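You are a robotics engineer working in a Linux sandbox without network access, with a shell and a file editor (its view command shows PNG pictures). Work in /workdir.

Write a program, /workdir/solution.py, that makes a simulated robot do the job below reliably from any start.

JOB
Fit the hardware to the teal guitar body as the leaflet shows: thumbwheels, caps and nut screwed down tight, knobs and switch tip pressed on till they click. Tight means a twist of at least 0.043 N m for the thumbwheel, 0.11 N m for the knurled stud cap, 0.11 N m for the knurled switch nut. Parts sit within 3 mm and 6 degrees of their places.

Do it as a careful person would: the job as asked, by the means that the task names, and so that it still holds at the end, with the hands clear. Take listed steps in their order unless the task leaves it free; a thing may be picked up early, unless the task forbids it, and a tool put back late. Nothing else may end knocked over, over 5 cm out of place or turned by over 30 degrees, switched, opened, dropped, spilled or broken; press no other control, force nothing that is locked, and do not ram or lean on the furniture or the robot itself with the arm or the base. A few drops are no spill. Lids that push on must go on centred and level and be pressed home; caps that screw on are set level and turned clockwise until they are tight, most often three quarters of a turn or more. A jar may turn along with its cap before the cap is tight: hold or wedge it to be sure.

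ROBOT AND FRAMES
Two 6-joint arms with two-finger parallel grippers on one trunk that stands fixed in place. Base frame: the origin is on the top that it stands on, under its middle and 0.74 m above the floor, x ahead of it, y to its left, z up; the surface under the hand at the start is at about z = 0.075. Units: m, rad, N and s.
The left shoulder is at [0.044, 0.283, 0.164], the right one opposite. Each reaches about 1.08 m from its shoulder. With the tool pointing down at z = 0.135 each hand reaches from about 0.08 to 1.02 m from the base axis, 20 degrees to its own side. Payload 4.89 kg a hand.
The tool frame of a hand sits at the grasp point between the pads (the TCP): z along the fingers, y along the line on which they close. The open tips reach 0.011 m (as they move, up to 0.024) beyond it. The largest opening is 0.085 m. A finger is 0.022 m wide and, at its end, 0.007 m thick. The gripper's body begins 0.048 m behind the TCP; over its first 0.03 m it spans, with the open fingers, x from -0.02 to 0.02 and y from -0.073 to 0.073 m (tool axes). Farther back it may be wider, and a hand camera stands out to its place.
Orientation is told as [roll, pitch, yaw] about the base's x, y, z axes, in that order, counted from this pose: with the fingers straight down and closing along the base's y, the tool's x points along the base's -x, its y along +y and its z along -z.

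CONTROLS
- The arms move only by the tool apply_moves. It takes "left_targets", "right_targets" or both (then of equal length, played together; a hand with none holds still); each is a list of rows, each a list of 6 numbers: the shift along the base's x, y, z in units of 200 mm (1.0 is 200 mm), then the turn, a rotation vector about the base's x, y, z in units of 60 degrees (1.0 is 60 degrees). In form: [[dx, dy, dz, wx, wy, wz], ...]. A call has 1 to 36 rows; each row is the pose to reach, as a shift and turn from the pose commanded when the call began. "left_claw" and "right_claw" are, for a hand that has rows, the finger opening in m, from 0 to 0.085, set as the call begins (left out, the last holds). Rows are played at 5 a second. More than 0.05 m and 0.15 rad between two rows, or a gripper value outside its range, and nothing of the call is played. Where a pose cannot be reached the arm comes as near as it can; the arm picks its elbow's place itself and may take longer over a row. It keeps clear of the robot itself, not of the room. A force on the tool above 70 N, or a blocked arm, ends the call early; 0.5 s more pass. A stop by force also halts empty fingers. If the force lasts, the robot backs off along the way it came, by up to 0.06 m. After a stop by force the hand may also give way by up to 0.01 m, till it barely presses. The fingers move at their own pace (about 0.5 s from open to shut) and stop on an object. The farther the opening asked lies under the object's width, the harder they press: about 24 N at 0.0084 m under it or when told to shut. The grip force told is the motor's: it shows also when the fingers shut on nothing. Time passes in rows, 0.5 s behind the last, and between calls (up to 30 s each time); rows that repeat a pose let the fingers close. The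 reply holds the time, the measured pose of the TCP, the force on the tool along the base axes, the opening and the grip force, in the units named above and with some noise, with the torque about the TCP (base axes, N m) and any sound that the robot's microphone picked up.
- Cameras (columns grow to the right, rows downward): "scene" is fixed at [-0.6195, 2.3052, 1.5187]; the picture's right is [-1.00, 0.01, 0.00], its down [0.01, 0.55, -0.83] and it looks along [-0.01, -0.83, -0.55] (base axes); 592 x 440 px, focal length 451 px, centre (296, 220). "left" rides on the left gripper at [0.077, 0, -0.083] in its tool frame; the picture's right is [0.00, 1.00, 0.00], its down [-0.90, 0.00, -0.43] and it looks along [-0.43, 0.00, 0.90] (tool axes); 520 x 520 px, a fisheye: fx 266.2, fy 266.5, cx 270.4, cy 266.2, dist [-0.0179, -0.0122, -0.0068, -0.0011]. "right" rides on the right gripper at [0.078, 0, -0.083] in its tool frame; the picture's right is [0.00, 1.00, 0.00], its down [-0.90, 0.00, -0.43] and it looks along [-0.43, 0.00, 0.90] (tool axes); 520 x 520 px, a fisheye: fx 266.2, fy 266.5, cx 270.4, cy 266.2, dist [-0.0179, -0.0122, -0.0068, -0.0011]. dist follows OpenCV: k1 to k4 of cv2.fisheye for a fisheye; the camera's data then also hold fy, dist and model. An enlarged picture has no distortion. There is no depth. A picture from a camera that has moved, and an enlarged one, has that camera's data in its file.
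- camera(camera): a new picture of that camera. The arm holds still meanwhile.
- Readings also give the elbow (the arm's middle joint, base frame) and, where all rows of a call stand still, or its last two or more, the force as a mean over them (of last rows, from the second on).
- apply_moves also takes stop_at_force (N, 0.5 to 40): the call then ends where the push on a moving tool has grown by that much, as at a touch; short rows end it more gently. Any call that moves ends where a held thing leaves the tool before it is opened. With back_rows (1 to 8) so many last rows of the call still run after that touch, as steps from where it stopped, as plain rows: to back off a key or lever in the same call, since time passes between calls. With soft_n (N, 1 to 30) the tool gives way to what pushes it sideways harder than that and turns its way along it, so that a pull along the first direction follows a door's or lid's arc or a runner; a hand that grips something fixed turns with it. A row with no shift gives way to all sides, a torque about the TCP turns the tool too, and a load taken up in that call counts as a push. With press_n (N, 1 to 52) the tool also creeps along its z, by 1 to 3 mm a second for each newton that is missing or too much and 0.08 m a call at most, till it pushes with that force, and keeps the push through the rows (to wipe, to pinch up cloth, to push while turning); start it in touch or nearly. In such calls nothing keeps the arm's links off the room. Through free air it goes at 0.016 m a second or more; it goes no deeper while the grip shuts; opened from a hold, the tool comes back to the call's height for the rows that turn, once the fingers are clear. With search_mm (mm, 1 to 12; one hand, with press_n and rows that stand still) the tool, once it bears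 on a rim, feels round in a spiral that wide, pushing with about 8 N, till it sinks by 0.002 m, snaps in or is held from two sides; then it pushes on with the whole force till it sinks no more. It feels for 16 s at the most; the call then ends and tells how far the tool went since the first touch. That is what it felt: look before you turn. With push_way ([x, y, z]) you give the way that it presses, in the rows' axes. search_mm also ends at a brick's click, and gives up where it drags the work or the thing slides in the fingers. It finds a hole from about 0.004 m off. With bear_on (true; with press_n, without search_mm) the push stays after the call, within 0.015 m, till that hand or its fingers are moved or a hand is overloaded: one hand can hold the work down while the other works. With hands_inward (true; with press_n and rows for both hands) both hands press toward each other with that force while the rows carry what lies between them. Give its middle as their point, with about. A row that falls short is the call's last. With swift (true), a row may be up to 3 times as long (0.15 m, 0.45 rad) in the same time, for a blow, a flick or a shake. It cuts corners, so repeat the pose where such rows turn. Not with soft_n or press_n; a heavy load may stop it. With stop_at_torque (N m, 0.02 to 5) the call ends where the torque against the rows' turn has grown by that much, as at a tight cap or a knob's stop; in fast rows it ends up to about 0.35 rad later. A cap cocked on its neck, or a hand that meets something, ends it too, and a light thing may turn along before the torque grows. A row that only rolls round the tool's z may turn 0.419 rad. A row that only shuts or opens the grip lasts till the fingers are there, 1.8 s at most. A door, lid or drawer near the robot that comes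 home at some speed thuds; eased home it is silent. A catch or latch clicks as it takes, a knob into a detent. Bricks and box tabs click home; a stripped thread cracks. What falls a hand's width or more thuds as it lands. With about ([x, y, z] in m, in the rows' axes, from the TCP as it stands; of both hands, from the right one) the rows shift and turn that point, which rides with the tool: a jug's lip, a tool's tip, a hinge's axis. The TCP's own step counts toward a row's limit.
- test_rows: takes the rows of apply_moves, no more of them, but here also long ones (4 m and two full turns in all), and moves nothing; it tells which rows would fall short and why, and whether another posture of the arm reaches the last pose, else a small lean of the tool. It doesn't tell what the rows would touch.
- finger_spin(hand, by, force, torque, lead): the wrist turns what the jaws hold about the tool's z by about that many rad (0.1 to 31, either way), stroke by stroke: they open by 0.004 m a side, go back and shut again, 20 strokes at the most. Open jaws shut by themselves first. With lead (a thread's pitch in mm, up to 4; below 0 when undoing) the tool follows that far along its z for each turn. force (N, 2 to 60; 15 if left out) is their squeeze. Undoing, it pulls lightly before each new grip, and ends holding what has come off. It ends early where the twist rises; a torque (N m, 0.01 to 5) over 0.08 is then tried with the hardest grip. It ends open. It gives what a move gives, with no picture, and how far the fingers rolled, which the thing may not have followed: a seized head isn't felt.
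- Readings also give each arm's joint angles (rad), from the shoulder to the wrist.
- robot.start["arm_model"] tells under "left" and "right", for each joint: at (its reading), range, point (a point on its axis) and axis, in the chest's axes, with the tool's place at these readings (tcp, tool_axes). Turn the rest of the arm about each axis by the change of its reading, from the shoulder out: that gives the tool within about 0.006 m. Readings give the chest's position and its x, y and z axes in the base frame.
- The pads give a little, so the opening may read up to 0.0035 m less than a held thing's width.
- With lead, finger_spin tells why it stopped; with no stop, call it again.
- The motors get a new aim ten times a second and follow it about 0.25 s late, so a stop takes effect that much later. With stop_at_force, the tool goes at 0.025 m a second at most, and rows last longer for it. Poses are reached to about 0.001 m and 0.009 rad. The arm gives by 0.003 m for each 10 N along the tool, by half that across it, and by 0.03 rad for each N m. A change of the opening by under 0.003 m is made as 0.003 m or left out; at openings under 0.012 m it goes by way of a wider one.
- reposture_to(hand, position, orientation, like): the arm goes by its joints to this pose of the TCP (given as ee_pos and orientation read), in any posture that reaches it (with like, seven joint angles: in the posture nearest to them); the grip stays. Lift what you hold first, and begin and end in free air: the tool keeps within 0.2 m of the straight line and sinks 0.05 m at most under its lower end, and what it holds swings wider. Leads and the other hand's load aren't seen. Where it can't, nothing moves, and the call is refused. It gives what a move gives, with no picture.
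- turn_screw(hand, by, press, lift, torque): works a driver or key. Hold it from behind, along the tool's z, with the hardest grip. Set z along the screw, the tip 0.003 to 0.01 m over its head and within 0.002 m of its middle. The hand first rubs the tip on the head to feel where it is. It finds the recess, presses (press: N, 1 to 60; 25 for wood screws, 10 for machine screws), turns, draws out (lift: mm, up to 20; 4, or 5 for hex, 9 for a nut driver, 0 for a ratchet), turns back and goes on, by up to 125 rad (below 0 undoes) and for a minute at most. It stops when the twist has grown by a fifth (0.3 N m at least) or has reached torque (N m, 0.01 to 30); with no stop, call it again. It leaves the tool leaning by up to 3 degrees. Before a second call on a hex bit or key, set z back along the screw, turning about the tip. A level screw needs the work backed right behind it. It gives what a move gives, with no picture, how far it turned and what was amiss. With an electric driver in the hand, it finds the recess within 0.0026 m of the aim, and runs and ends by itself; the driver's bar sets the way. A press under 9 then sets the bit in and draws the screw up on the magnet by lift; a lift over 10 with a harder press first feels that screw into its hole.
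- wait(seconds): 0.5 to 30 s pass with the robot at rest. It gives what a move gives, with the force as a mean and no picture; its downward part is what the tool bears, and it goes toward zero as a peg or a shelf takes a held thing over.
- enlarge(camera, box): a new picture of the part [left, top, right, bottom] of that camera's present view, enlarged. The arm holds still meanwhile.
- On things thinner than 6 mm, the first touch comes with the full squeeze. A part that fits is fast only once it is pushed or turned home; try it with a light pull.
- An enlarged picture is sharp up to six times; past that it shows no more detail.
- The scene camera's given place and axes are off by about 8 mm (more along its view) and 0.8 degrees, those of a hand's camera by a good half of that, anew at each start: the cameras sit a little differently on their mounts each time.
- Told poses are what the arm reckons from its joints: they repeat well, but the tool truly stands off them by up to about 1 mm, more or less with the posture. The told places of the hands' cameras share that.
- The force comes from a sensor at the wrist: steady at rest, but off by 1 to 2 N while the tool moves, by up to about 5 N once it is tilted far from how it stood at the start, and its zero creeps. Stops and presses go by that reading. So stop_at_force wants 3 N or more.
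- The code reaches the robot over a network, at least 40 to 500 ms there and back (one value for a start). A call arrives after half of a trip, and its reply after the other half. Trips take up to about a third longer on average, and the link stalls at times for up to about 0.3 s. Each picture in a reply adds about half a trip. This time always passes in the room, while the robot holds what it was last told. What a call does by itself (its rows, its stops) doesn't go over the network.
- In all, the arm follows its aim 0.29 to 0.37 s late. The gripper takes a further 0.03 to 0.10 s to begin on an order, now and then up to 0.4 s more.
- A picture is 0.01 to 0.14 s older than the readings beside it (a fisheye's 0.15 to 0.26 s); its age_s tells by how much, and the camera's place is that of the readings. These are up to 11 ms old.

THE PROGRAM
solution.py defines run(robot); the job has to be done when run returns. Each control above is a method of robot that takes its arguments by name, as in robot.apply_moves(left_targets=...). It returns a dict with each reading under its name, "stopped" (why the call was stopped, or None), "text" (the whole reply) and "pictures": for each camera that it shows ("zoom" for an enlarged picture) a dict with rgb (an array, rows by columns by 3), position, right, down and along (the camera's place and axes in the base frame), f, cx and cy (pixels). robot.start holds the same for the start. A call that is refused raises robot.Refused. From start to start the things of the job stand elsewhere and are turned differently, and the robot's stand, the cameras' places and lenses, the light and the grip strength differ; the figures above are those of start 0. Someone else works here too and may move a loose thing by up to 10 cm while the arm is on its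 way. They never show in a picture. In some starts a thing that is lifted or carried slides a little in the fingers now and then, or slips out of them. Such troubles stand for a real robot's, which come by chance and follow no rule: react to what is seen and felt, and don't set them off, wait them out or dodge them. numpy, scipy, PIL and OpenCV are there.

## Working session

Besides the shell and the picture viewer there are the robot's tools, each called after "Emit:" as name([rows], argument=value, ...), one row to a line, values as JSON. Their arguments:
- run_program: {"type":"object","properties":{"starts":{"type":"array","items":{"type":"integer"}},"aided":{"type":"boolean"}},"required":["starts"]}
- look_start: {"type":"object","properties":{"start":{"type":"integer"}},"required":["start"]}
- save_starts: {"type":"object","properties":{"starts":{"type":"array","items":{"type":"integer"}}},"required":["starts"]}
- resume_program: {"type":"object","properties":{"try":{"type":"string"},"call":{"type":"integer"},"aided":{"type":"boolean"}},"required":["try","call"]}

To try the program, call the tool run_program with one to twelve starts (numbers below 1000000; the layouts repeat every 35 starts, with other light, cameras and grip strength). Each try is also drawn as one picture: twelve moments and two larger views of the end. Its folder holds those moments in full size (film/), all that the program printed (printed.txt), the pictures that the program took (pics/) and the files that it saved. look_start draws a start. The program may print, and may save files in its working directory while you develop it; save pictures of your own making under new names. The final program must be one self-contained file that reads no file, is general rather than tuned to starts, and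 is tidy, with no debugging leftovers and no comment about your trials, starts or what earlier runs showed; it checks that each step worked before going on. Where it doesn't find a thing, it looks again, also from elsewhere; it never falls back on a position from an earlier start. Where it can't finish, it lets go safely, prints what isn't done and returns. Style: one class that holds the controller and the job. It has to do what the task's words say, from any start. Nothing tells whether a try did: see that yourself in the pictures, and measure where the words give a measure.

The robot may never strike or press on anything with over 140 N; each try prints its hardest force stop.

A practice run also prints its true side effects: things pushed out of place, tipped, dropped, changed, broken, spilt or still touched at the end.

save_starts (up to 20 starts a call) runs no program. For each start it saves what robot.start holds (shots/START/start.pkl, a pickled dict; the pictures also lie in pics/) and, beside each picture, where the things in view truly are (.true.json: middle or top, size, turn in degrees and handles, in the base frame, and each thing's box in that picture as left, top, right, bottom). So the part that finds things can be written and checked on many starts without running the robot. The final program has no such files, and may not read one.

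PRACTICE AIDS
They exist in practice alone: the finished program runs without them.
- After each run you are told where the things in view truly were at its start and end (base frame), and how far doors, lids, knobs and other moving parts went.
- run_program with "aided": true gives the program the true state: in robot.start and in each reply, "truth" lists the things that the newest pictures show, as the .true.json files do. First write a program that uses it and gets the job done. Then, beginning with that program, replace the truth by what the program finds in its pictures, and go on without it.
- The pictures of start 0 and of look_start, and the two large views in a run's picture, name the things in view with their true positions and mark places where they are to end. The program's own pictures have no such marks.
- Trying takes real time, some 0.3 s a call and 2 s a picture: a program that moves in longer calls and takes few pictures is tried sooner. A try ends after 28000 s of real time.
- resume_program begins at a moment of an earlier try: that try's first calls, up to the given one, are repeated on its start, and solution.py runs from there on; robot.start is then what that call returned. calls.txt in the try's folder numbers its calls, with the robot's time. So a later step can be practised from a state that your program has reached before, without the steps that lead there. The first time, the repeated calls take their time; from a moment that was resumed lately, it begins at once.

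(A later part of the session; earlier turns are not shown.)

```bash
cd /workdir && wc -l src/*.py && cat src/10_geometry.py src/20_parts.py
```

```text
  275 src/10_geometry.py
  232 src/20_parts.py
  306 src/30_vision.py
  320 src/50_control.py
  200 src/60_find.py
  337 src/70_job.py
 1670 total
"""Fits the hardware to the teal guitar body, in the order of the leaflet.

Everything is located by matching edge models to enlarged pictures of the hand cameras, whose
mounts are first calibrated on the finger pads. Each part is fetched, measured in the hand, set on
its place, made fast and checked before the next one is begun.
"""
import re
from collections import Counter, deque
from functools import lru_cache
from types import SimpleNamespace

import cv2
import numpy as np
from scipy import fft
from scipy.spatial.transform import Rotation

MM = 0.001
HANDS = ("left", "right")
OTHER = {"left": "right", "right": "left"}
SIDE = {"left": 1.0, "right": -1.0}
DOWN = np.diag([-1.0, 1.0, -1.0])
UP = np.array([0.0, 0.0, 1.0])
RAISE = np.array([0.0, 0.0, 1.0, 0.0, 0.0])
FULL_OPEN = 0.085
PAD_WIDTH = 0.022
WRIST = 0.242
TUMBLE_TILT = 1.05


class Record(SimpleNamespace):
    """A set of named values that equals only itself."""
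    __eq__, __ne__, __hash__ = object.__eq__, object.__ne__, object.__hash__


# ---------------------------------------------------------------------------------- geometry
# A pose is a 4 x 4 matrix. A stance is the TCP's x, y and z, the tool's yaw, and its tilt about the
# closing line, which is positive with the camera on the upper side.

def frame(position=(0, 0, 0), axes=np.eye(3)):
    pose = np.eye(4)
    pose[:3, :3], pose[:3, 3] = axes, position
    return pose


def turn(x=0.0, y=0.0, z=0.0):
    return Rotation.from_rotvec([x, y, z]).as_matrix()


def flat(x, y, z, yaw=0.0):
    return frame((x, y, z), turn(z=yaw))


def tool_axes(yaw, tilt):
    return turn(z=yaw) @ turn(y=tilt) @ DOWN


def pose_of(stance):
    return frame(stance[:3], tool_axes(*stance[3:]))


def forward(yaw):
    """The level direction from the fingers to the camera's side."""
    return np.array([-np.cos(yaw), -np.sin(yaw), 0.0])


def wrist(stance):
    """Where the wrist stands in a stance, as the complex number x + iy."""
    return complex(*stance[:2]) + WRIST * np.sin(stance[4]) * np.exp(1j * stance[3])


def backed_off(stance, by):
    """A stance drawn back along the tool's axis, and raised a little if that is steeply tilted."""
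    return stance + np.r_[by * (0.3 * abs(stance[4]) * UP - tool_axes(*stance[3:])[:, 2]), 0, 0]


def between(start, end, step):
    """Stances from start on to end, step metres and a small turn apart at most."""
    way = end - start
    count = max(1, int(np.ceil(max(np.linalg.norm(way[:3]) / step, np.hypot(*way[3:]) / 0.13))))
    return [start + way * (k + 1) / count for k in range(count)]


def inverse(pose):
    return frame(-pose[:3, :3].T @ pose[:3, 3], pose[:3, :3].T)


def carry(pose, points):
    return np.asarray(points, float) @ pose[:3, :3].T + pose[:3, 3]


def heading(pose):
    return np.arctan2(pose[1, 0], pose[0, 0])


def wrap(angle, period=2 * np.pi):
    return (angle + period / 2) % period - period / 2


def spot(pose):
    """Where a pose stands, as the complex number x + iy."""
    return complex(pose[0, 3], pose[1, 3])


def box(xs, ys, zs):
    return np.array([(x, y, z) for x in xs for y in ys for z in zs], float)


def prism(points):
    """The upright prism that encloses points: its corners as complex numbers, and its top."""
    return cv2.convexHull(points[:, :2].astype(np.float32))[:, 0] @ [1, 1j], points[:, 2].max()


def plot(pose, shape):
    """The polygon that a shape covers in a pose."""
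    return prism(carry(pose, shape.hull))[0]


def outside(corners, spots):
    """How far spots lie outside a polygon."""
    start = corners - np.asarray(spots)[..., None] + 1e-9
    end = np.roll(start, -1, axis=-1)
    side = end - start
    share = np.clip(-(start * side.conj()).real / abs(side) ** 2, 0, 1)
    return np.where(abs(np.angle(end / start).sum(axis=-1)) > 1, 0, abs(start + share * side).min(axis=-1))


def clearance(prisms, balls, enough=0.03):
    """The room between the prisms and each set of balls (x, y, z, radius), counted up to enough."""
    spots, heights, radii = balls[..., 0] + 1j * balls[..., 1], balls[..., 2], balls[..., 3]
    room = np.full(spots.shape, enough)
    for corners, top in prisms:
        middle = corners.mean()
        near = (heights - radii < top + enough) & (abs(spots - middle) < abs(corners - middle).max() + radii + enough)
        distance = np.hypot(outside(corners, spots[near]), np.maximum(heights[near] - top, 0))
        room[near] = np.minimum(room[near], distance - radii[near])
    return room.min(axis=-1)


def tip_reach(gap):
    """How far the finger tips stand beyond the TCP at this opening."""
    return float(np.interp(gap, [0, 0.018, 0.03, 0.04, 0.05, 0.06, 0.072, 0.0852],
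                           [0.0243, 0.0242, 0.0234, 0.0224, 0.0209, 0.0188, 0.0155, 0.0108]))


def gripper_blocks(gap):
    """Blocks that enclose the pads, fingers, knuckles, links and palm: their corners in the tool frame."""
    half, tip = gap / 2 / MM, tip_reach(gap) / MM
    spans = [(11, half, half + 7, tip - 38, tip), (8, half + 6, half + 13, tip - 30, tip - 16),
             (10, half, half + 20, tip - 44, tip - 30), (15, half, half + 31, tip - 58, tip - 43),
             (20, 10, half / 2 + 46, tip - 78, tip - 58), (20, 0, 70, -95, tip - 78), (38, 0, 38, -95, -78)]
    return [box((-wide, wide), (side * inner, side * outer), (root, end)) * MM
            for wide, inner, outer, root, end in spans for side in (-1, 1)]


@lru_cache
def gripper_points(gap):
    """Points along the edges of the gripper's blocks, its camera and the box opposite, in the tool frame."""
    points = []
    for block in gripper_blocks(gap) + [box(xs, (-25, 25), (-120, -76)) * MM for xs in ((40, 106), (-57, -32))]:
        low, high = block.min(axis=0), block.max(axis=0)
        grid = box(*(np.linspace(a, b, int((b - a) / 0.014) + 2) for a, b in zip(low, high)))
        points.append(grid[((grid == low) | (grid == high)).sum(axis=1) >= 2])
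    return np.vstack(points)


# ------------------------------------------------------------------------------- edge models
# An edge model is an array with one row for each sample: its place and direction. Lengths are given
# in mm. A model that depends on the point of view is a function of the eye's place in its frame.

def line(start, end, count):
    start, end = np.array(start, float) * MM, np.array(end, float) * MM
    share = (np.arange(count)[:, None] + 0.5) / count
    along = (end - start) / np.linalg.norm(end - start)
    return np.hstack([start + share * (end - start), np.tile(along, (count, 1))])


def arc(x, y, z, radius, count, first=0.0, last=2 * np.pi):
    angle = first + (np.arange(count) + 0.5) / count * (last - first)
    c, s, zero = np.cos(angle), np.sin(angle), np.zeros(count)
    places = np.column_stack([x + radius * c, y + radius * s, z + zero]) * MM
    return np.column_stack([places, -s, c, zero])


def polygon(corners, z, spacing, trim=0.0):
    edges = []
    for a, b in zip(np.array(corners, float), np.roll(corners, -1, axis=0)):
        length = np.linalg.norm(b - a)
        cut = (b - a) * trim / length
        edges.append(line((*(a + cut), z), (*(b - cut), z), max(2, round(length / spacing))))
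    return np.vstack(edges)


def rectangle(x, y, z, width, length, spacing, trim=1.5):
    corners = [(x + a * width / 2, y + b * length / 2) for a, b in ((-1, -1), (1, -1), (1, 1), (-1, 1))]
    return polygon(corners, z, spacing, trim)


def flanks(radius, low, high, eye, count):
    """The two outlines of an upright cylinder."""
    sides = np.arctan2(eye[1], eye[0]) + np.array([-0.5, 0.5]) * np.pi
    feet = [(radius * np.cos(side), radius * np.sin(side)) for side in sides]
    return np.vstack([line((*foot, low), (*foot, high), count) for foot in feet])


def near_rim(z, radius, eye, count, half=1.4):
    middle = np.arctan2(eye[1], eye[0])
    return arc(0, 0, z, radius, count, middle - half, middle + half)


def lathed(*profile):
    """The model of a convex turned shape, from the heights and radii of its rims."""
    rims = [(profile[0][0], 0), *profile, (profile[-1][0], 0)]

    def model(eye):
        away, above, middle = np.hypot(*eye[:2]) / MM, eye[2] / MM, np.arctan2(eye[1], eye[0])
        facing = [np.arccos(np.clip(((zb - za) * ra - (ra - rb) * (above - za)) / ((zb - za) * away + 1e-9), -1, 1))
                  for (za, ra), (zb, rb) in zip(rims, rims[1:])]
        edges = [near_rim(z, radius, eye, int(1.5 * half * radius) + 2, half)
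                 for (z, radius), half in zip(profile, np.maximum(facing[:-1], facing[1:])) if half > 0.3]
        for (za, ra), (zb, rb), half in zip(profile, profile[1:], facing[1:]):
            for side in (middle - half, middle + half) if 0 < half < np.pi else ():
                c, s = np.cos(side), np.sin(side)
                edges.append(line((ra * c, ra * s, za), (rb * c, rb * s, zb), int(np.hypot(zb - za, rb - ra)) + 1))
        return np.vstack(edges)
    return model


def solid(width, length, low, high, *marks):
    """The model of a block with marks on it, without the samples that the block hides."""
    uprights = [line((a * width / 2, b * length / 2, low + 1), (a * width / 2, b * length / 2, high - 1), int(high / 4))
                for a in (-1, 1) for b in (-1, 1)]
    edges = np.vstack([*marks, *uprights, *(rectangle(0, 0, z, width, length, 2.5) for z in (low, high))])
    core = (np.array([(-width / 2, -length / 2, low), (width / 2, length / 2, high)]) + [[0.02], [-0.02]]) * MM

    def model(eye):
        shares = (core[:, None] - edges[:, :3]) / (eye - edges[:, :3] + 1e-9)
        enter, leave = shares.min(axis=0).max(axis=1), shares.max(axis=0).min(axis=1)
        return edges[(enter > leave) | (leave < 0)]
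    return model


def circles(z, *radii):
    edges = np.vstack([arc(0, 0, z, radius, int(12 + 3 * radius)) for radius in radii])
    return lambda eye: edges


def placed(model, *poses):
    """The model made of copies of a model at these poses."""
    def copy(pose, eye):
        edges = model(carry(inverse(pose), eye))
        return np.hstack([carry(pose, edges[:, :3]), edges[:, 3:] @ pose[:3, :3].T])
    return lambda eye: np.vstack([copy(pose, eye) for pose in poses])


def joined(*models):
    return lambda eye: np.vstack([model(eye) for model in models])


def at(x, y, z=0):
    return frame(np.array([x, y, z]) * MM)


def finger_edges(side):
    """Edges of one fully opened finger's pad, in the tool frame."""
    face, rubber, back = (side * (42.7 + depth) for depth in (0.0, 1.59, 6.63))
    root, tip = -26.8, 10.76
    return np.vstack([
        line((11, rubber, root + 2), (11, rubber, tip - 8), 16),
        line((11, back, root + 2), (11, back, tip - 8), 16),
        line((-11, face, root + 2), (-11, face, tip - 8), 16),
        line((-9, face, root), (9, face, root), 10),
        line((-4, face, tip), (4, face, tip), 10),
        line((-9.95, face, 8.89), (-9.13, face, 9.71), 4),
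        line((11, rubber + side / 2, root), (11, back - side / 2, root), 6),
        line((10.09, face + side / 2, 8.71), (10.09, back - side / 2, 8.71), 8)])


# ------------------------------------------------------------------------------------- parts
# A shape is a part in one way of resting. Its frame lies on the ground under its middle, y along
# its length. A lying part has its top toward y, so that a long one then stands on its end; one
# that lies aside has its top toward x.

ATTITUDES = {"upright": turn(), "lying": turn(x=-np.pi / 2), "flipped": turn(x=np.pi), "aside": turn(y=np.pi / 2)}
PICKUPS = ("silver pickup", "black pickup")


def pickup_edges(eye):
    return np.vstack([arc(x, y, 25.3, 2.5, 10) for x in (-9, 9) for y in range(-25, 26, 10)])


def ring_edges(eye):
    return np.vstack([rectangle(0, 0, 8, 46, 90, 3.5, 4), rectangle(0, 0, 8, 37.6, 69.6, 3.5)]
                     + [arc(x, y, 8, 1.3, 6) for x in (-18, 18) for y in (-40, 40)])


def bridge_edges(eye):
    return np.vstack([rectangle(0, 0, 8.3, 12.5, 88, 2, 1)] + [arc(0, y, 8.3, 2.7, 18) for y in (-37, 37)])


def tailpiece_edges(eye):
    return np.vstack([line((x, y * 34, 10.2), (x, y * 50, 10.2), 10) for x in (-8.8, 8.8) for y in (-1, 1)]
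                     + [line((-8, y, 10.2), (8, y, 10.2), 10) for y in (-51, 51)]
                     + [arc(0, y, 10.2, 3.8, 20) for y in (-41, 41)])


def knob_edges(eye):
    return np.vstack([arc(0, 0, 16.2, 11.6, 54), arc(0, 0, 16.2, 7, 22)])


def tip_edges(eye):
    outline = lathed((0, 5), (12.9, 5), (15, 3))(eye)
    return np.vstack([outline, arc(0, 0, 0, 2.1, 20)]) if eye[2] < -0.5 * np.hypot(*eye[:2]) else outline


def cylinder(radius, height):
    rim = arc(0, 0, 0, radius, 12)[:, :3]
    return np.vstack([rim, rim + UP * height * MM])


def shape(name, edges, width, length, height, grip, least, whole=None, rest="upright", attitude=frame()):
    """grip: how high above the ground the finger tips end; least: the score that a match from afar needs.

    whole: a long part's model from all sides; attitude: the pose of the upright part in the shape's frame.
    """
    is_round = width == length and rest != "lying"
    hull = cylinder(width / 2, height) if is_round else box((-1, 1), (-1, 1), (0, 2)) * (width, length, height) * MM / 2
    plan = edges(UP)
    if rest != "upright" and whole:
        plan = plan[plan[:, 2] > plan[:, 2].max() - 0.5 * MM]
    elif rest == "lying":
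        plan = rectangle(0, 0, height / 2, width + 0.5, length, 1.5)
    return Record(name=name, rest=rest, edges=edges, whole=whole, plan=plan, attitude=attitude, width=width * MM,
                  length=length * MM, height=height * MM, grip=grip * MM, least=least, round=is_round, hull=hull,
                  hollow=edges is ring_edges)


def toppled(upright, rest, least):
    """The shape of a part that has fallen over."""
    axes = ATTITUDES[rest]
    width, length, height = np.round(abs(axes) @ (upright.width, upright.length, upright.height) / MM, 3)
    attitude = frame((UP * height * MM - axes @ UP * upright.height) / 2, axes)
    edges = placed(upright.whole or upright.edges, attitude)
    return shape(upright.name, edges, width, length, height, max(0.7, height / 2 - 8), least,
                 upright.whole and edges, rest, attitude)


def saddle(y):
    """The edges of one of the bridge's roof-shaped saddles."""
    gable = [(-2.8, 8.3), (0, 12.5), (2.8, 8.3)]
    return np.vstack([line((x, y - 3.5, z), (x, y + 3.5, z), 2) for x, z in gable]
                     + [line((x, y + end, z), (0, y + end, 12.5), 1) for x, z in gable[::2] for end in (-3.75, 3.75)])


def holes(radius, places, *levels):
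    return np.vstack([arc(x, y, z, radius, int(8 + 4 * radius)) for x, y in places for z in levels])


UPRIGHT = {each.name: each for each in [
    shape("thumbwheel", circles(5.2, 8.7, 2.6), 18, 18, 5, -1, 0.7),
    shape("tailpiece", tailpiece_edges, 17.6, 102, 15, 3, 0.45,
          solid(17.6, 102, 0, 10.2, holes(3.8, [(0, -41), (0, 41)], 0, 10.2), rectangle(0, 0, 14, 16.5, 60, 2.5))),
    shape("saddle bridge", bridge_edges, 12.5, 88, 13, 1.5, 0.5,
          solid(12.5, 88, 0, 8.3, holes(2.7, [(0, -37), (0, 37)], 0, 8.3), *map(saddle, np.arange(-25.6, 26, 10.24)))),
    shape("stud cap", circles(12, 7), 16, 16, 12, 3, 0.55),
    *(shape(name, pickup_edges, 36, 68, 25, 14, 0.45, solid(34.4, 66.4, 0.8, 24.2, pickup_edges(UP))) for name in PICKUPS),
    shape("pickup ring", ring_edges, 46, 90, 8, 0.5, 0.55,
          solid(46, 90, 0, 8, *(rectangle(0, 0, z, 37.6, 69.6, 3.5) for z in (0, 8)),
                holes(1.3, [(x, y) for x in (-18, 18) for y in (-40, 40)], 8))),
    shape("switch plate", circles(2, 17, 6.6), 34, 34, 2, -3, 0.6),
    shape("switch nut", circles(6, 9.2, 6.3), 19, 19, 6, -1, 0.7),
    shape("switch tip", tip_edges, 10, 10, 15, 4, 0.55),
    shape("gold knob", knob_edges, 25, 25, 16, 4, 0.58),
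    shape("black knob", knob_edges, 25, 25, 16, 4, 0.58)]}
FALLS = {"switch tip": {"lying": 0.55, "flipped": 0.55}, "pickup ring": {"lying": 0.75, "flipped": 0.6},
         **dict.fromkeys(("tailpiece", "saddle bridge"), {"lying": 0.75, "flipped": 0.6, "aside": 0.6}),
         **dict.fromkeys(PICKUPS, {"lying": 0.7, "flipped": 0.5, "aside": 0.5})}
SHAPES = {name: [each] + [toppled(each, *fall) for fall in FALLS.get(name, {}).items()] for name, each in UPRIGHT.items()}

ON_PEGS = ("thumbwheel", "switch plate", "switch nut")
UNFASTENED = ("saddle bridge", *PICKUPS, "pickup ring")
BOARD_TOP, PEG_SEAT, PEG_TOP = 0.005, 0.0174, 0.021
BOARD = box((-0.06, 0.06), (-0.06, 0.06), (BOARD_TOP,))
PEGS = box((-0.03, 0.03), (-0.03, 0.03), (0,))
SHELF_TOP, KIT_TOP, BENCH_DEPTH = 0.075, 0.15, 0.655


def level_slack(shape, across):
    """The slack of a fit that leaves a shape level and at its height."""
    return [across, across, 0.1, 1e-3, 1e-3, 1e-4 if shape.round else 0.05]


def resting(shape, pose):
    """The way of resting that a part comes nearest to when its shape has this pose: that shape, and its heading."""
    ways = [(each, pose @ shape.attitude @ flat(0, 0, 0, yaw) @ inverse(each.attitude))
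            for each in SHAPES[shape.name] for yaw in (0, np.pi)]
    nearest, pose = max(ways, key=lambda way: way[1][2, 2])
    return nearest, heading(pose)


def grasp(thing, yaw, tilt, span, shift, tumbling):
    """The stance for taking a thing across span, shift metres from its middle.

    The pads' lowest corner ends at the shape's grip height. For a tumble the thing has to stand out
    as far as the other corner, which will be the lowest when the hand has turned.
    """
    shape, ground, lean = thing.shape, thing.pose[2, 3], np.copysign(1, tilt + 1e-6)
    grip = shape.grip if ground == PEG_SEAT else max(shape.grip, 0.5 * MM)
    rise, slope = min((shape.height + max(grip, 0)) / 2 - grip, 6 * MM), np.tan(abs(tilt)) + 1e-6
    ahead = (min(rise / slope, PAD_WIDTH / np.cos(tilt) - rise * slope) - rise * slope) / 2
    if tumbling:
        ahead = max(ahead, PAD_WIDTH * np.cos(tilt) - shape.length / 2 - 0.5 * MM)
    corner = thing.pose[:3, 3] + UP * grip + forward(yaw) * (shift - lean * ahead)
    return np.r_[corner - tool_axes(yaw, tilt) @ (-lean * PAD_WIDTH / 2, 0, tip_reach(span)), yaw, tilt]


# -------------------------------------------------------------------------------------- body
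# The body's frame lies on its top face, in the middle of the bridge cavity, x toward the neck.

BODY_TOP = 0.042
BODY_OUTLINE = np.array([
    (-199, -15), (-185, 60), (-150, 110), (-110, 141), (-60, 154), (-10, 140), (30, 118), (72, 106), (120, 116),
    (165, 128), (205, 118), (229, 82), (222, 52), (212, 27), (128, 27), (128, -28), (205, -29), (165, -35),
    (152, -52), (165, -72), (175, -95), (160, -115), (130, -121), (90, -111), (50, -104), (10, -118), (-30, -143),
    (-80, -154), (-130, -140), (-170, -100), (-192, -55)])
POSTS = [(-50, -37), (-50, 37)]
STUDS = [(-100, -41), (-100, 41)]
CAVITIES = [(0, 0), (94, 0)]
SHAFTS = [(-14, -90), (-62, -118), (-110, -96), (-156, -68)]
SWITCH = (156.2, 82.1)


def post_edges(eye):
    return np.vstack([arc(0, 0, 4.2, 5.5, 24), flanks(1.9, 8, 18, eye, 8), arc(0, 0, 20.2, 1.15, 8)])


def wheel_on_post_edges(eye):
    return np.vstack([arc(0, 0, 9.4, 8.7, 32), flanks(1.9, 12, 19, eye, 6), arc(0, 0, 20.2, 1.15, 8)])


def stud_end_edges(eye):
    return np.vstack([flanks(3, 14, 19, eye, 6), arc(0, 0, 20.4, 2, 14)])


def stud_edges(eye):
    return np.vstack([arc(0, 0, 2.3, 7.5, 28), stud_end_edges(eye)])


def tailpiece_end_edges(eye):
    return np.vstack([arc(0, 0, 12.5, 3.8, 20)] + [line((x, -7, 12.5), (x, 7, 12.5), 10) for x in (-8.8, 8.8)])


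def shaft_edges(eye):
    corners = [(6.05 * np.cos(a), 6.05 * np.sin(a)) for a in np.arange(6) * np.pi / 3]
    return np.vstack([polygon(corners, 3.1, 1.5, 0.5), flanks(3, 7, 13, eye, 4), arc(0, 0, 14.2, 2.3, 14)])


def lever_edges(eye):
    return np.vstack([near_rim(8.5, 5, eye, 24, 2.3), flanks(1.95, 14, 20, eye, 6), arc(0, 0, 21.8, 1.26, 10)])


def switch_edges(eye):
    return np.vstack([near_rim(0, 6, eye, 14), flanks(6, 1, 7, eye, 4), lever_edges(eye)])


def cavity_edges(eye):
    return rectangle(0, 0, 0, 37.3, 69.3, 3)


def copies(model, places):
    return placed(model, *(at(*place) for place in places))


FIXTURES = [(post_edges, POSTS), (stud_edges, STUDS), (shaft_edges, SHAFTS), (cavity_edges, CAVITIES),
            (switch_edges, [SWITCH])]


def step(name, place, marks, top, rest, final=None, floor=0, straddle=0, pitch=0, twist=0):
    """One part to fit.

    marks: the models by which its site is found, coarse to fine. Heights over the body's face, in mm:
    top, of what the part goes over; rest, of its foot when set on; final, of its foot when screwed or
    pressed home; floor, of what the finger tips must stay above. straddle: the opening with which
    the tips can touch its top. twist: the least that makes its thread tight, in N m.
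    """
    return Record(name=name, shape=UPRIGHT[name], site=at(*place), marks=marks, top=top * MM,
                  rest=rest * MM, final=(rest if final is None else final) * MM, floor=floor * MM,
                  straddle=straddle * MM, pitch=pitch * MM, twist=twist, snaps=final is not None and not pitch,
                  on=False, doubted=False, done=False)


def leaflet():
    """The steps of the job, in their order."""
    return [
        *(step("thumbwheel", post, [post_edges], 20.2, 9, 4.2, straddle=13, pitch=0.8, twist=0.043) for post in POSTS),
        step("tailpiece", (-100, 0), [copies(stud_edges, [(0, -41), (0, 41)])], 20.4, 2.3),
        step("saddle bridge", (-50, 0), [copies(wheel_on_post_edges, [(0, -37), (0, 37)])], 20.2, 9.2),
        *(step("stud cap", stud, [joined(tailpiece_end_edges, stud_end_edges), stud_end_edges], 20.4, 17.5, 12.4,
               floor=17.3, pitch=1.25, twist=0.11) for stud in STUDS),
        step("silver pickup", CAVITIES[0], [cavity_edges], 0, -12),
        step("black pickup", CAVITIES[1], [cavity_edges], 0, -12),
        *(step("pickup ring", cavity, [placed(pickup_edges, at(0, 0, -12))], 13.3, 0, straddle=42)
          for cavity in CAVITIES),
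        step("switch plate", SWITCH, [switch_edges], 21.8, 0, straddle=22),
        step("switch nut", SWITCH, [lever_edges], 21.8, 8.5, 2, floor=2, straddle=15, pitch=1, twist=0.11),
        step("switch tip", SWITCH, [joined(circles(8, 9.2), lever_edges), lever_edges], 21.8, 18.3, 12.2, floor=8),
        *(step("gold knob", shaft, [shaft_edges], 14.2, 4.8, 3) for shaft in SHAFTS[:2]),
        *(step("black knob", shaft, [shaft_edges], 14.2, 4.8, 3) for shaft in SHAFTS[2:])]
```

```bash
cd /workdir && cat src/30_vision.py
```

```text
# ------------------------------------------------------------------------------------ vision
# A view is an enlarged picture with its pinhole data and its camera's pose in the base frame.

def project(view, points):
    local = carry(inverse(view.pose), points)
    return local[..., :2] / np.maximum(local[..., 2:], 1e-4) * view.f + view.centre


def sample(image, pixels):
    pixels = pixels.astype(np.float32)
    return cv2.remap(image, pixels[..., 0], pixels[..., 1], cv2.INTER_LINEAR, borderMode=cv2.BORDER_REPLICATE)


def in_picture(view, pixels):
    """Which pixels lie in the picture and are not covered by the gripper."""
    inside = ((pixels > 3) & (pixels < np.array(view.clear.shape[::-1]) - 4)).all(axis=-1)
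    spots = np.where(inside[..., None], pixels, 0).astype(int)
    return inside & view.clear[spots[..., 1], spots[..., 0]]


def cover(view, points):
    """Marks what a convex solid hides in a view."""
    covered = np.zeros(view.clear.shape, np.uint8)
    cv2.fillConvexPoly(covered, cv2.convexHull(project(view, points).clip(-2e4, 2e4).astype(np.int32)), 1)
    view.clear &= covered == 0


def trace(view, pose, edges):
    """Pixels and picture normals of a model's samples."""
    pixels = project(view, carry(pose, edges[:, :3]))
    along = project(view, carry(pose, edges[:, :3] + 1e-4 * edges[:, 3:])) - pixels
    along /= np.linalg.norm(along, axis=1, keepdims=True) + 1e-12
    return pixels, along[:, ::-1] * [-1, 1]


def nearest_edges(view, pixels, normals, reach):
    """For each sample, the offset along its normal of the likeliest edge, and its contrast."""
    steps = np.arange(-reach - 1.5, reach + 1.6, 0.5)
    probes = pixels[:, None] + steps[:, None] * normals[:, None]
    along = (normals[:, ::-1] * [-1, 1])[:, None]
    profile = sum(sample(view.image, probes + k * along) for k in (-1.5, 0, 1.5)) / 3
    slope = np.linalg.norm(profile[:, 2:] - profile[:, :-2], axis=2)
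    before, here, after = slope[:, :-2], slope[:, 1:-1], slope[:, 2:]
    peaks = np.where((here >= before) & (here >= after), here, 0)
    steps = steps[2:-2]
    best = (peaks / (peaks + 8) * np.exp(-(steps / reach) ** 2)).argmax(axis=1)
    at = np.arange(len(best)), best
    bend = np.minimum(before[at] - 2 * here[at] + after[at], -1e-6)
    return steps[best] + 0.25 * np.clip((before[at] - after[at]) / bend, -2, 2), peaks[at]


def magnification(view, pose):
    """Pixels to the metre at a pose."""
    return view.f / carry(inverse(view.pose), pose[:3, 3])[2]


def refine(views, model, pose, slack, reaches=(1.5, 1.0, 0.7, 0.5, 0.45)):
    """Moves a model onto the pictures' edges.

    slack: how far the pose may be off along (mm) and about (rad) its own axes; reaches: the search
    width of each round, in mm. Returns the pose and the share of samples that lie on an edge.
    """
    slack, change = np.array(slack, float), np.zeros(6)

    def moved(amount):
        return pose @ frame(amount[:3] * slack[:3] * MM, turn(*amount[3:] * slack[3:]))

    for reach in reaches:
        now, found = moved(change), []
        for view in views:
            edges = model(carry(inverse(now), view.pose[:3, 3]))
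            pixels, normals = trace(view, now, edges)
            seen = in_picture(view, pixels)
            if seen.sum() < 4:
                continue
            edges, pixels, normals = edges[seen], pixels[seen], normals[seen]
            per_mm = MM * magnification(view, now @ frame(edges[:, :3].mean(axis=0)))
            width = max(2.0, reach * per_mm)
            offsets, contrast = nearest_edges(view, pixels, normals, width)
            shifts = [project(view, carry(moved(change + 1e-3 * axis), edges[:, :3])) - pixels for axis in np.eye(6)]
            limits = max(0.8, width / 3), max(1.0, 0.25 * per_mm, 0.55 * reach * per_mm)
            found.append(np.column_stack([np.einsum("kni,ni->nk", shifts, normals) * 1e3, offsets, contrast,
                                          np.tile(limits, (len(edges), 1))]))
        if not found:
            return pose, 0.0
        rows, (offsets, contrast, scale, tolerance) = np.vstack(found)[:, :6], np.vstack(found)[:, 6:].T
        trust = np.where(contrast > 3, contrast / (contrast + 8), 0)
        shift = np.zeros(6)
        for power in (1, 1, 1, 2, 2, 2):
            weight = trust / (1 + ((offsets - rows @ shift) / scale) ** 2) ** power / scale ** 2
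            shift = np.linalg.solve(rows.T @ (rows * weight[:, None]) + np.eye(6), rows.T @ (weight * offsets) - change)
        change += shift
        hits = (np.abs(offsets - rows @ shift) < tolerance) & (contrast > 3)
    return moved(change), float(hits.mean())


def best_fit(views, model, poses, *options):
    """Refines each of the poses and returns the one that fits best, with its share."""
    return max((refine(views, model, pose, *options) for pose in poses), key=lambda fit: fit[1])


def edge_field(image, softness):
    """Edge directions as complex numbers of doubled angle, of length near 1 on clear edges."""
    gx, gy = (cv2.Sobel(image, cv2.CV_32F, dx, 1 - dx) / 8 for dx in (1, 0))
    xx, yy, xy = (gx * gx).sum(axis=2), (gy * gy).sum(axis=2), (gx * gy).sum(axis=2)
    return ((xx - yy + 2j * xy) / (xx + yy + softness ** 2)).astype(np.complex64)


def shifted_onto_edges(view, model, pose, reach):
    """The pose, shifted across the picture by about reach metres at most, that lays a model best on edges."""
    edges = model(carry(inverse(pose), view.pose[:3, 3]))
    scale = magnification(view, pose @ frame(edges[:, :3].mean(axis=0)))
    reach = int(reach * scale) + 1
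    pixels, normals = trace(view, pose, edges)
    field = np.pad(edge_field(view.image, 6) * view.clear, 2 * reach + 1)
    height, width = view.clear.shape
    score = np.zeros((2 * reach + 1, 2 * reach + 1))
    for (u, v), (nx, ny) in zip(np.round(pixels).astype(int), normals):
        if -reach <= u < width + reach and -reach <= v < height + reach:
            patch = field[v + reach + 1:v + 3 * reach + 2, u + reach + 1:u + 3 * reach + 2]
            score += (patch * (nx - 1j * ny) ** 2).real
    row, column = np.unravel_index(cv2.GaussianBlur(score, (0, 0), 1.0).argmax(), score.shape)
    return frame(view.pose[:3, :2] @ (np.array([column, row]) - reach) / scale) @ pose


def slid_onto_edges(view, model, pose, reach):
    """As shifted_onto_edges, but the pose keeps its height."""
    shifted = shifted_onto_edges(view, model, pose, reach)
    ray = shifted[:3, 3] - view.pose[:3, 3]
    return frame(ray * (pose[2, 3] - shifted[2, 3]) / ray[2]) @ shifted


def top_view(view, level, low, high, cell):
    """The picture as a map of a level plane, rows along y, with where it shows the plane."""
    x, y = np.meshgrid(np.arange(low[0], high[0], cell), np.arange(low[1], high[1], cell))
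    points = np.dstack([x, y, np.full_like(x, level)])
    pixels = project(view, points)
    shrink = cell * view.f * view.pose[2, 2] / (level - view.pose[2, 3])
    image = cv2.GaussianBlur(view.image, (0, 0), shrink / 2.5) if shrink > 2 else view.image
    return sample(image, pixels), in_picture(view, pixels)


def footprint(view, level):
    """The corners, low and high, of the part of a level plane that a view shows."""
    corners = np.array([(u, v) for u in (0, view.clear.shape[1]) for v in (0, view.clear.shape[0])])
    rays = np.column_stack([(corners - view.centre) / view.f, np.ones(4)]) @ view.pose[:3, :3].T
    spots = view.pose[:2, 3] + rays[:, :2] * (view.pose[2, 3] - level) / np.maximum(-rays[:, 2:], 0.7)
    return spots.min(axis=0), spots.max(axis=0)


def edge_map(views, level, cell):
    """The edge field of a level plane, pieced together from views, and the place of its first cell."""
    corners = np.array([footprint(view, level) for view in views])
    low, high, total, count = corners.min(axis=(0, 1)), corners.max(axis=(0, 1)), 0, 0
    for view in views:
        image, shown = top_view(view, level, low, high, cell)
        shown = cv2.erode(shown.astype(np.float32), None)
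        total, count = total + edge_field(image, 5) * shown, count + shown
    field = total / np.maximum(count, 1)
    return cv2.GaussianBlur(field.real, (0, 0), 0.7) + 1j * cv2.GaussianBlur(field.imag, (0, 0), 0.7), low


def matches(views, edges, ground, yaws, cell, count):
    """The best places for a flat model that stands on the ground level, as (score, pose)."""
    field, low = edge_map(views, ground + edges[:, 2].mean(), cell)
    radius = int(np.abs(edges[:, :2]).max() / cell) + 2
    size = [fft.next_fast_len(length + radius) for length in field.shape]
    spectrum = fft.fft2(field, size)
    best, best_yaw = np.full(field.shape, -1.0), np.zeros(field.shape)
    for yaw in yaws:
        spots = (edges[:, 0] + 1j * edges[:, 1]) * np.exp(1j * yaw) / cell
        stencil = np.zeros(size, np.complex64)
        np.add.at(stencil, (np.round(spots.imag).astype(int), np.round(spots.real).astype(int)),
                  -((edges[:, 3] + 1j * edges[:, 4]) * np.exp(1j * yaw)) ** 2 / len(edges))
        score = fft.ifft2(spectrum * fft.fft2(stencil).conj()).real[:field.shape[0], :field.shape[1]]
        best_yaw[score > best] = yaw
        best = np.maximum(best, score)
    found = []
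    for _ in range(count):
        row, column = np.unravel_index(best.argmax(), best.shape)
        found.append((best[row, column], flat(low[0] + column * cell, low[1] + row * cell, ground,
                                              best_yaw[row, column])))
        cv2.circle(best, (int(column), int(row)), int(12 * MM / cell), -1, -1)
    return found


def colours(view, pose, points):
    """The red, green and blue at these points of a thing."""
    return sample(view.image, project(view, carry(pose, points[:, :3]))[None])[0]


def has_its_colour(view, shape, pose):
    """Whether a match has the colours that tell its part from others of a like outline."""
    eye, height = carry(inverse(pose), view.pose[:3, 3]), shape.height / MM
    if shape.name in PICKUPS and shape.rest != "lying":
        poles = colours(view, pose, box((-9, 9), range(-25, 26, 10), (height,)) * MM)
        casing = colours(view, pose, box((0,), range(-25, 26, 5), (height,)) * MM)
        contrast = np.median(poles[:, 2]) - np.median(casing[:, 2])
        return (contrast > 0) == (shape.name == "black pickup") if shape.rest == "upright" else abs(contrast) < 35
    if shape.name in ("gold knob", "black knob"):
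        top, flank, ground = (colours(view, pose, patch) for patch in (
            arc(0, 0, 16, 9.5, 24), near_rim(9, 12.2, eye, 12, 0.9), arc(0, 0, 16, 18, 24)))
        if max(np.median(patch @ (1, 0, -1)) for patch in (top, flank)) > 50:
            return shape.name == "gold knob"
        warmth = [patch @ (1, 0, -1) / (patch @ (1, 0, 1) + 1) for patch in (top, ground)]
        return shape.name == "black knob" and np.percentile(abs(warmth[0] - warmth[1]), 60) > 0.075
    if shape.name == "switch tip":
        patches = arc(0, 0, 0.85 * height, 3.8, 12), near_rim(0.5 * height, 4, eye, 8, 0.9)
        return any(red - blue > max(70, 0.42 * red) and (green < 0.72 * red or red > 245)
                   for red, green, blue in (np.median(colours(view, pose, patch), axis=0) for patch in patches))
    return True


def candidates(view, shape, ground):
    """The things of this shape that seem to stand on a level, best first."""
    yaws = [0.0] if shape.round else np.radians(np.arange(0, 180, 10 if shape.length < 0.04 else 4))
    return [Record(shape=shape, pose=pose, score=score, leaning=False)
            for score, pose in matches([view], shape.plan, ground, yaws, (0.7 if shape.length < 0.04 else 1) * MM, 8)
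            if score > shape.least and has_its_colour(view, shape, pose)]


def close_fit(view, shape, pose):
    """The pose near this one in which a shape fits a close view best, and how well it fits."""
    yaws = [0] if shape.round else range(0, 360, 20) if shape.rest == "lying" else range(-6, 7, 2)
    poses = [slid_onto_edges(view, shape.edges, pose @ flat(0, along, 0, np.radians(yaw)), 7 * MM)
             for yaw in yaws for along in ((0, -0.01, 0.01) if shape.edges is pickup_edges else (0,))]
    pose, quality = best_fit([view], shape.edges, poses, level_slack(shape, 2), (1.5, 1.0, 0.7, 0.7))
    return pose, quality * has_its_colour(view, shape, pose)


def whole_fit(view, shape, pose, leaning):
    """Fits a long part's whole model near a pose, either level or leaning any way.

    Returns the pose, the share of the model that lies on edges, and how much speaks for it.
    """
    middle, poses = frame(UP * shape.height / 2), []
    for pitch, roll, yaw in box((-0.25, 0, 0.25), (-0.45, 0, 0.45), (-0.1, 0.1)) if leaning else box((0,), (0,), np.linspace(-0.2, 0.2, 9)):
        lift = 0.35 * (abs(pitch) * shape.length + abs(roll) * shape.width)
        poses += [pose @ flat(0, 0, lift, yaw + half) @ middle @ frame(axes=turn(pitch, roll)) @ inverse(middle)
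                  for half in (0, np.pi)[:1 + (shape.rest in ("lying", "aside"))]]
    poses = [slid_onto_edges(view, shape.whole, each, 0.012) for each in poses]
    slack = (3, 3, 5, 0.15, 0.25, 0.08) if leaning else level_slack(shape, 2)
    pose, share = best_fit([view], shape.whole, poses, slack, (2.5, 2, 1.5, 1.2, 1.2))
    pixels = project(view, carry(pose, shape.whole(carry(inverse(pose), view.pose[:3, 3]))[:, :3]))
    extent = len(np.unique(pixels[in_picture(view, pixels)] // (0.8 * MM * magnification(view, pose)), axis=0))
    return pose, share, (share - 0.55) * extent


def how_it_rests(view, shapes, level_pose, may_lean):
    """Which of a fallen part's shapes a close view shows: that shape, its pose, its share, and whether it leans.

    The pose leaves out any roll, as the fingers undo that when they close.
    """
    fits = [(shape, leaning, *whole_fit(view, shape, level_pose, leaning))
            for shape in shapes for leaning in {False, may_lean}]
    shape, leaning, pose, share, _ = max(fits, key=lambda fit: 0.8 * fit[4] - 8 if fit[1] else fit[4])
    share *= has_its_colour(view, shape, pose) or leaning and shape.rest != "upright"
    axes = turn(z=np.arctan2(-pose[0, 1], pose[1, 1])) @ turn(x=np.arcsin(pose[2, 1]) * leaning)
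    foot = carry(pose, UP * shape.height / 2) - axes @ UP * shape.height / 2
    foot[2] = max(foot[2], level_pose[2, 3] - shape.grip + 0.5 * MM) if leaning else level_pose[2, 3]
    return shape, frame(foot, axes), share, leaning


def distinct(things, wanted):
    """The likeliest of these things that do not overlap, as many of each name as are wanted."""
    def rank(thing):
        shape, margin = thing.shape, thing.score - thing.shape.least
        return min(int(shape.length / 0.02), 2), shape.length > 0.04 and shape.rest == "upright" and margin > 0.12, margin

    chosen, wanted = [], Counter(wanted)
    for thing in sorted(things, key=rank, reverse=True):
        taken = (plot(other.pose, other.shape) for other in chosen)
        if wanted[thing.shape.name] > 0 and all(outside(each, spot(thing.pose)) > 0.4 * thing.shape.width
                                                for each in taken):
            chosen.append(thing)
            wanted[thing.shape.name] -= 1
    return chosen


def shelf_front(views, beyond):
    """The x of the long straight edges, on the bench and at the shelf's top, that lie beyond the body."""
    profile = 0
    for view in views:
        for level in (0, SHELF_TOP):
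            image, shown = top_view(view, level, (beyond, -0.5), (beyond + 0.3, 0.7), MM)
            profile = profile + (edge_field(image, 5).real * cv2.erode(shown.astype(np.uint8), None)).sum(axis=0)
    return beyond + cv2.GaussianBlur(profile[None], (0, 0), 1.5).argmax() * MM


def kit_corner(views, shelf, right_of):
    """The near left corner of the bluish mat under the amplifier kit, or None where there is none."""
    low, cell, total, count = np.array([0.17, right_of - 0.5]), 4 * MM, 0, 0
    for view in views:
        image, shown = top_view(view, 0, low, (shelf, right_of), cell)
        total, count = total + shown * (image[..., 2] + 1) / (image[..., 0] + 1), count + shown
    blueness = total / np.maximum(count, 1)
    blue = (blueness > 1.4 * np.percentile(blueness[count > 0], 25)).astype(np.uint8)
    _, labels, blobs, _ = cv2.connectedComponentsWithStats(cv2.morphologyEx(blue, cv2.MORPH_OPEN, np.ones((2, 2))))
    wide = blobs[:, cv2.CC_STAT_WIDTH] * cell > 0.1
    rows, columns = np.nonzero(wide[labels] & (labels > 0))
    if len(rows) == 0:
        return None
    edge = np.median([rows[columns == column].max() for column in np.unique(columns)])
    return low + cell * np.array([columns[rows <= edge].min(), edge])
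```

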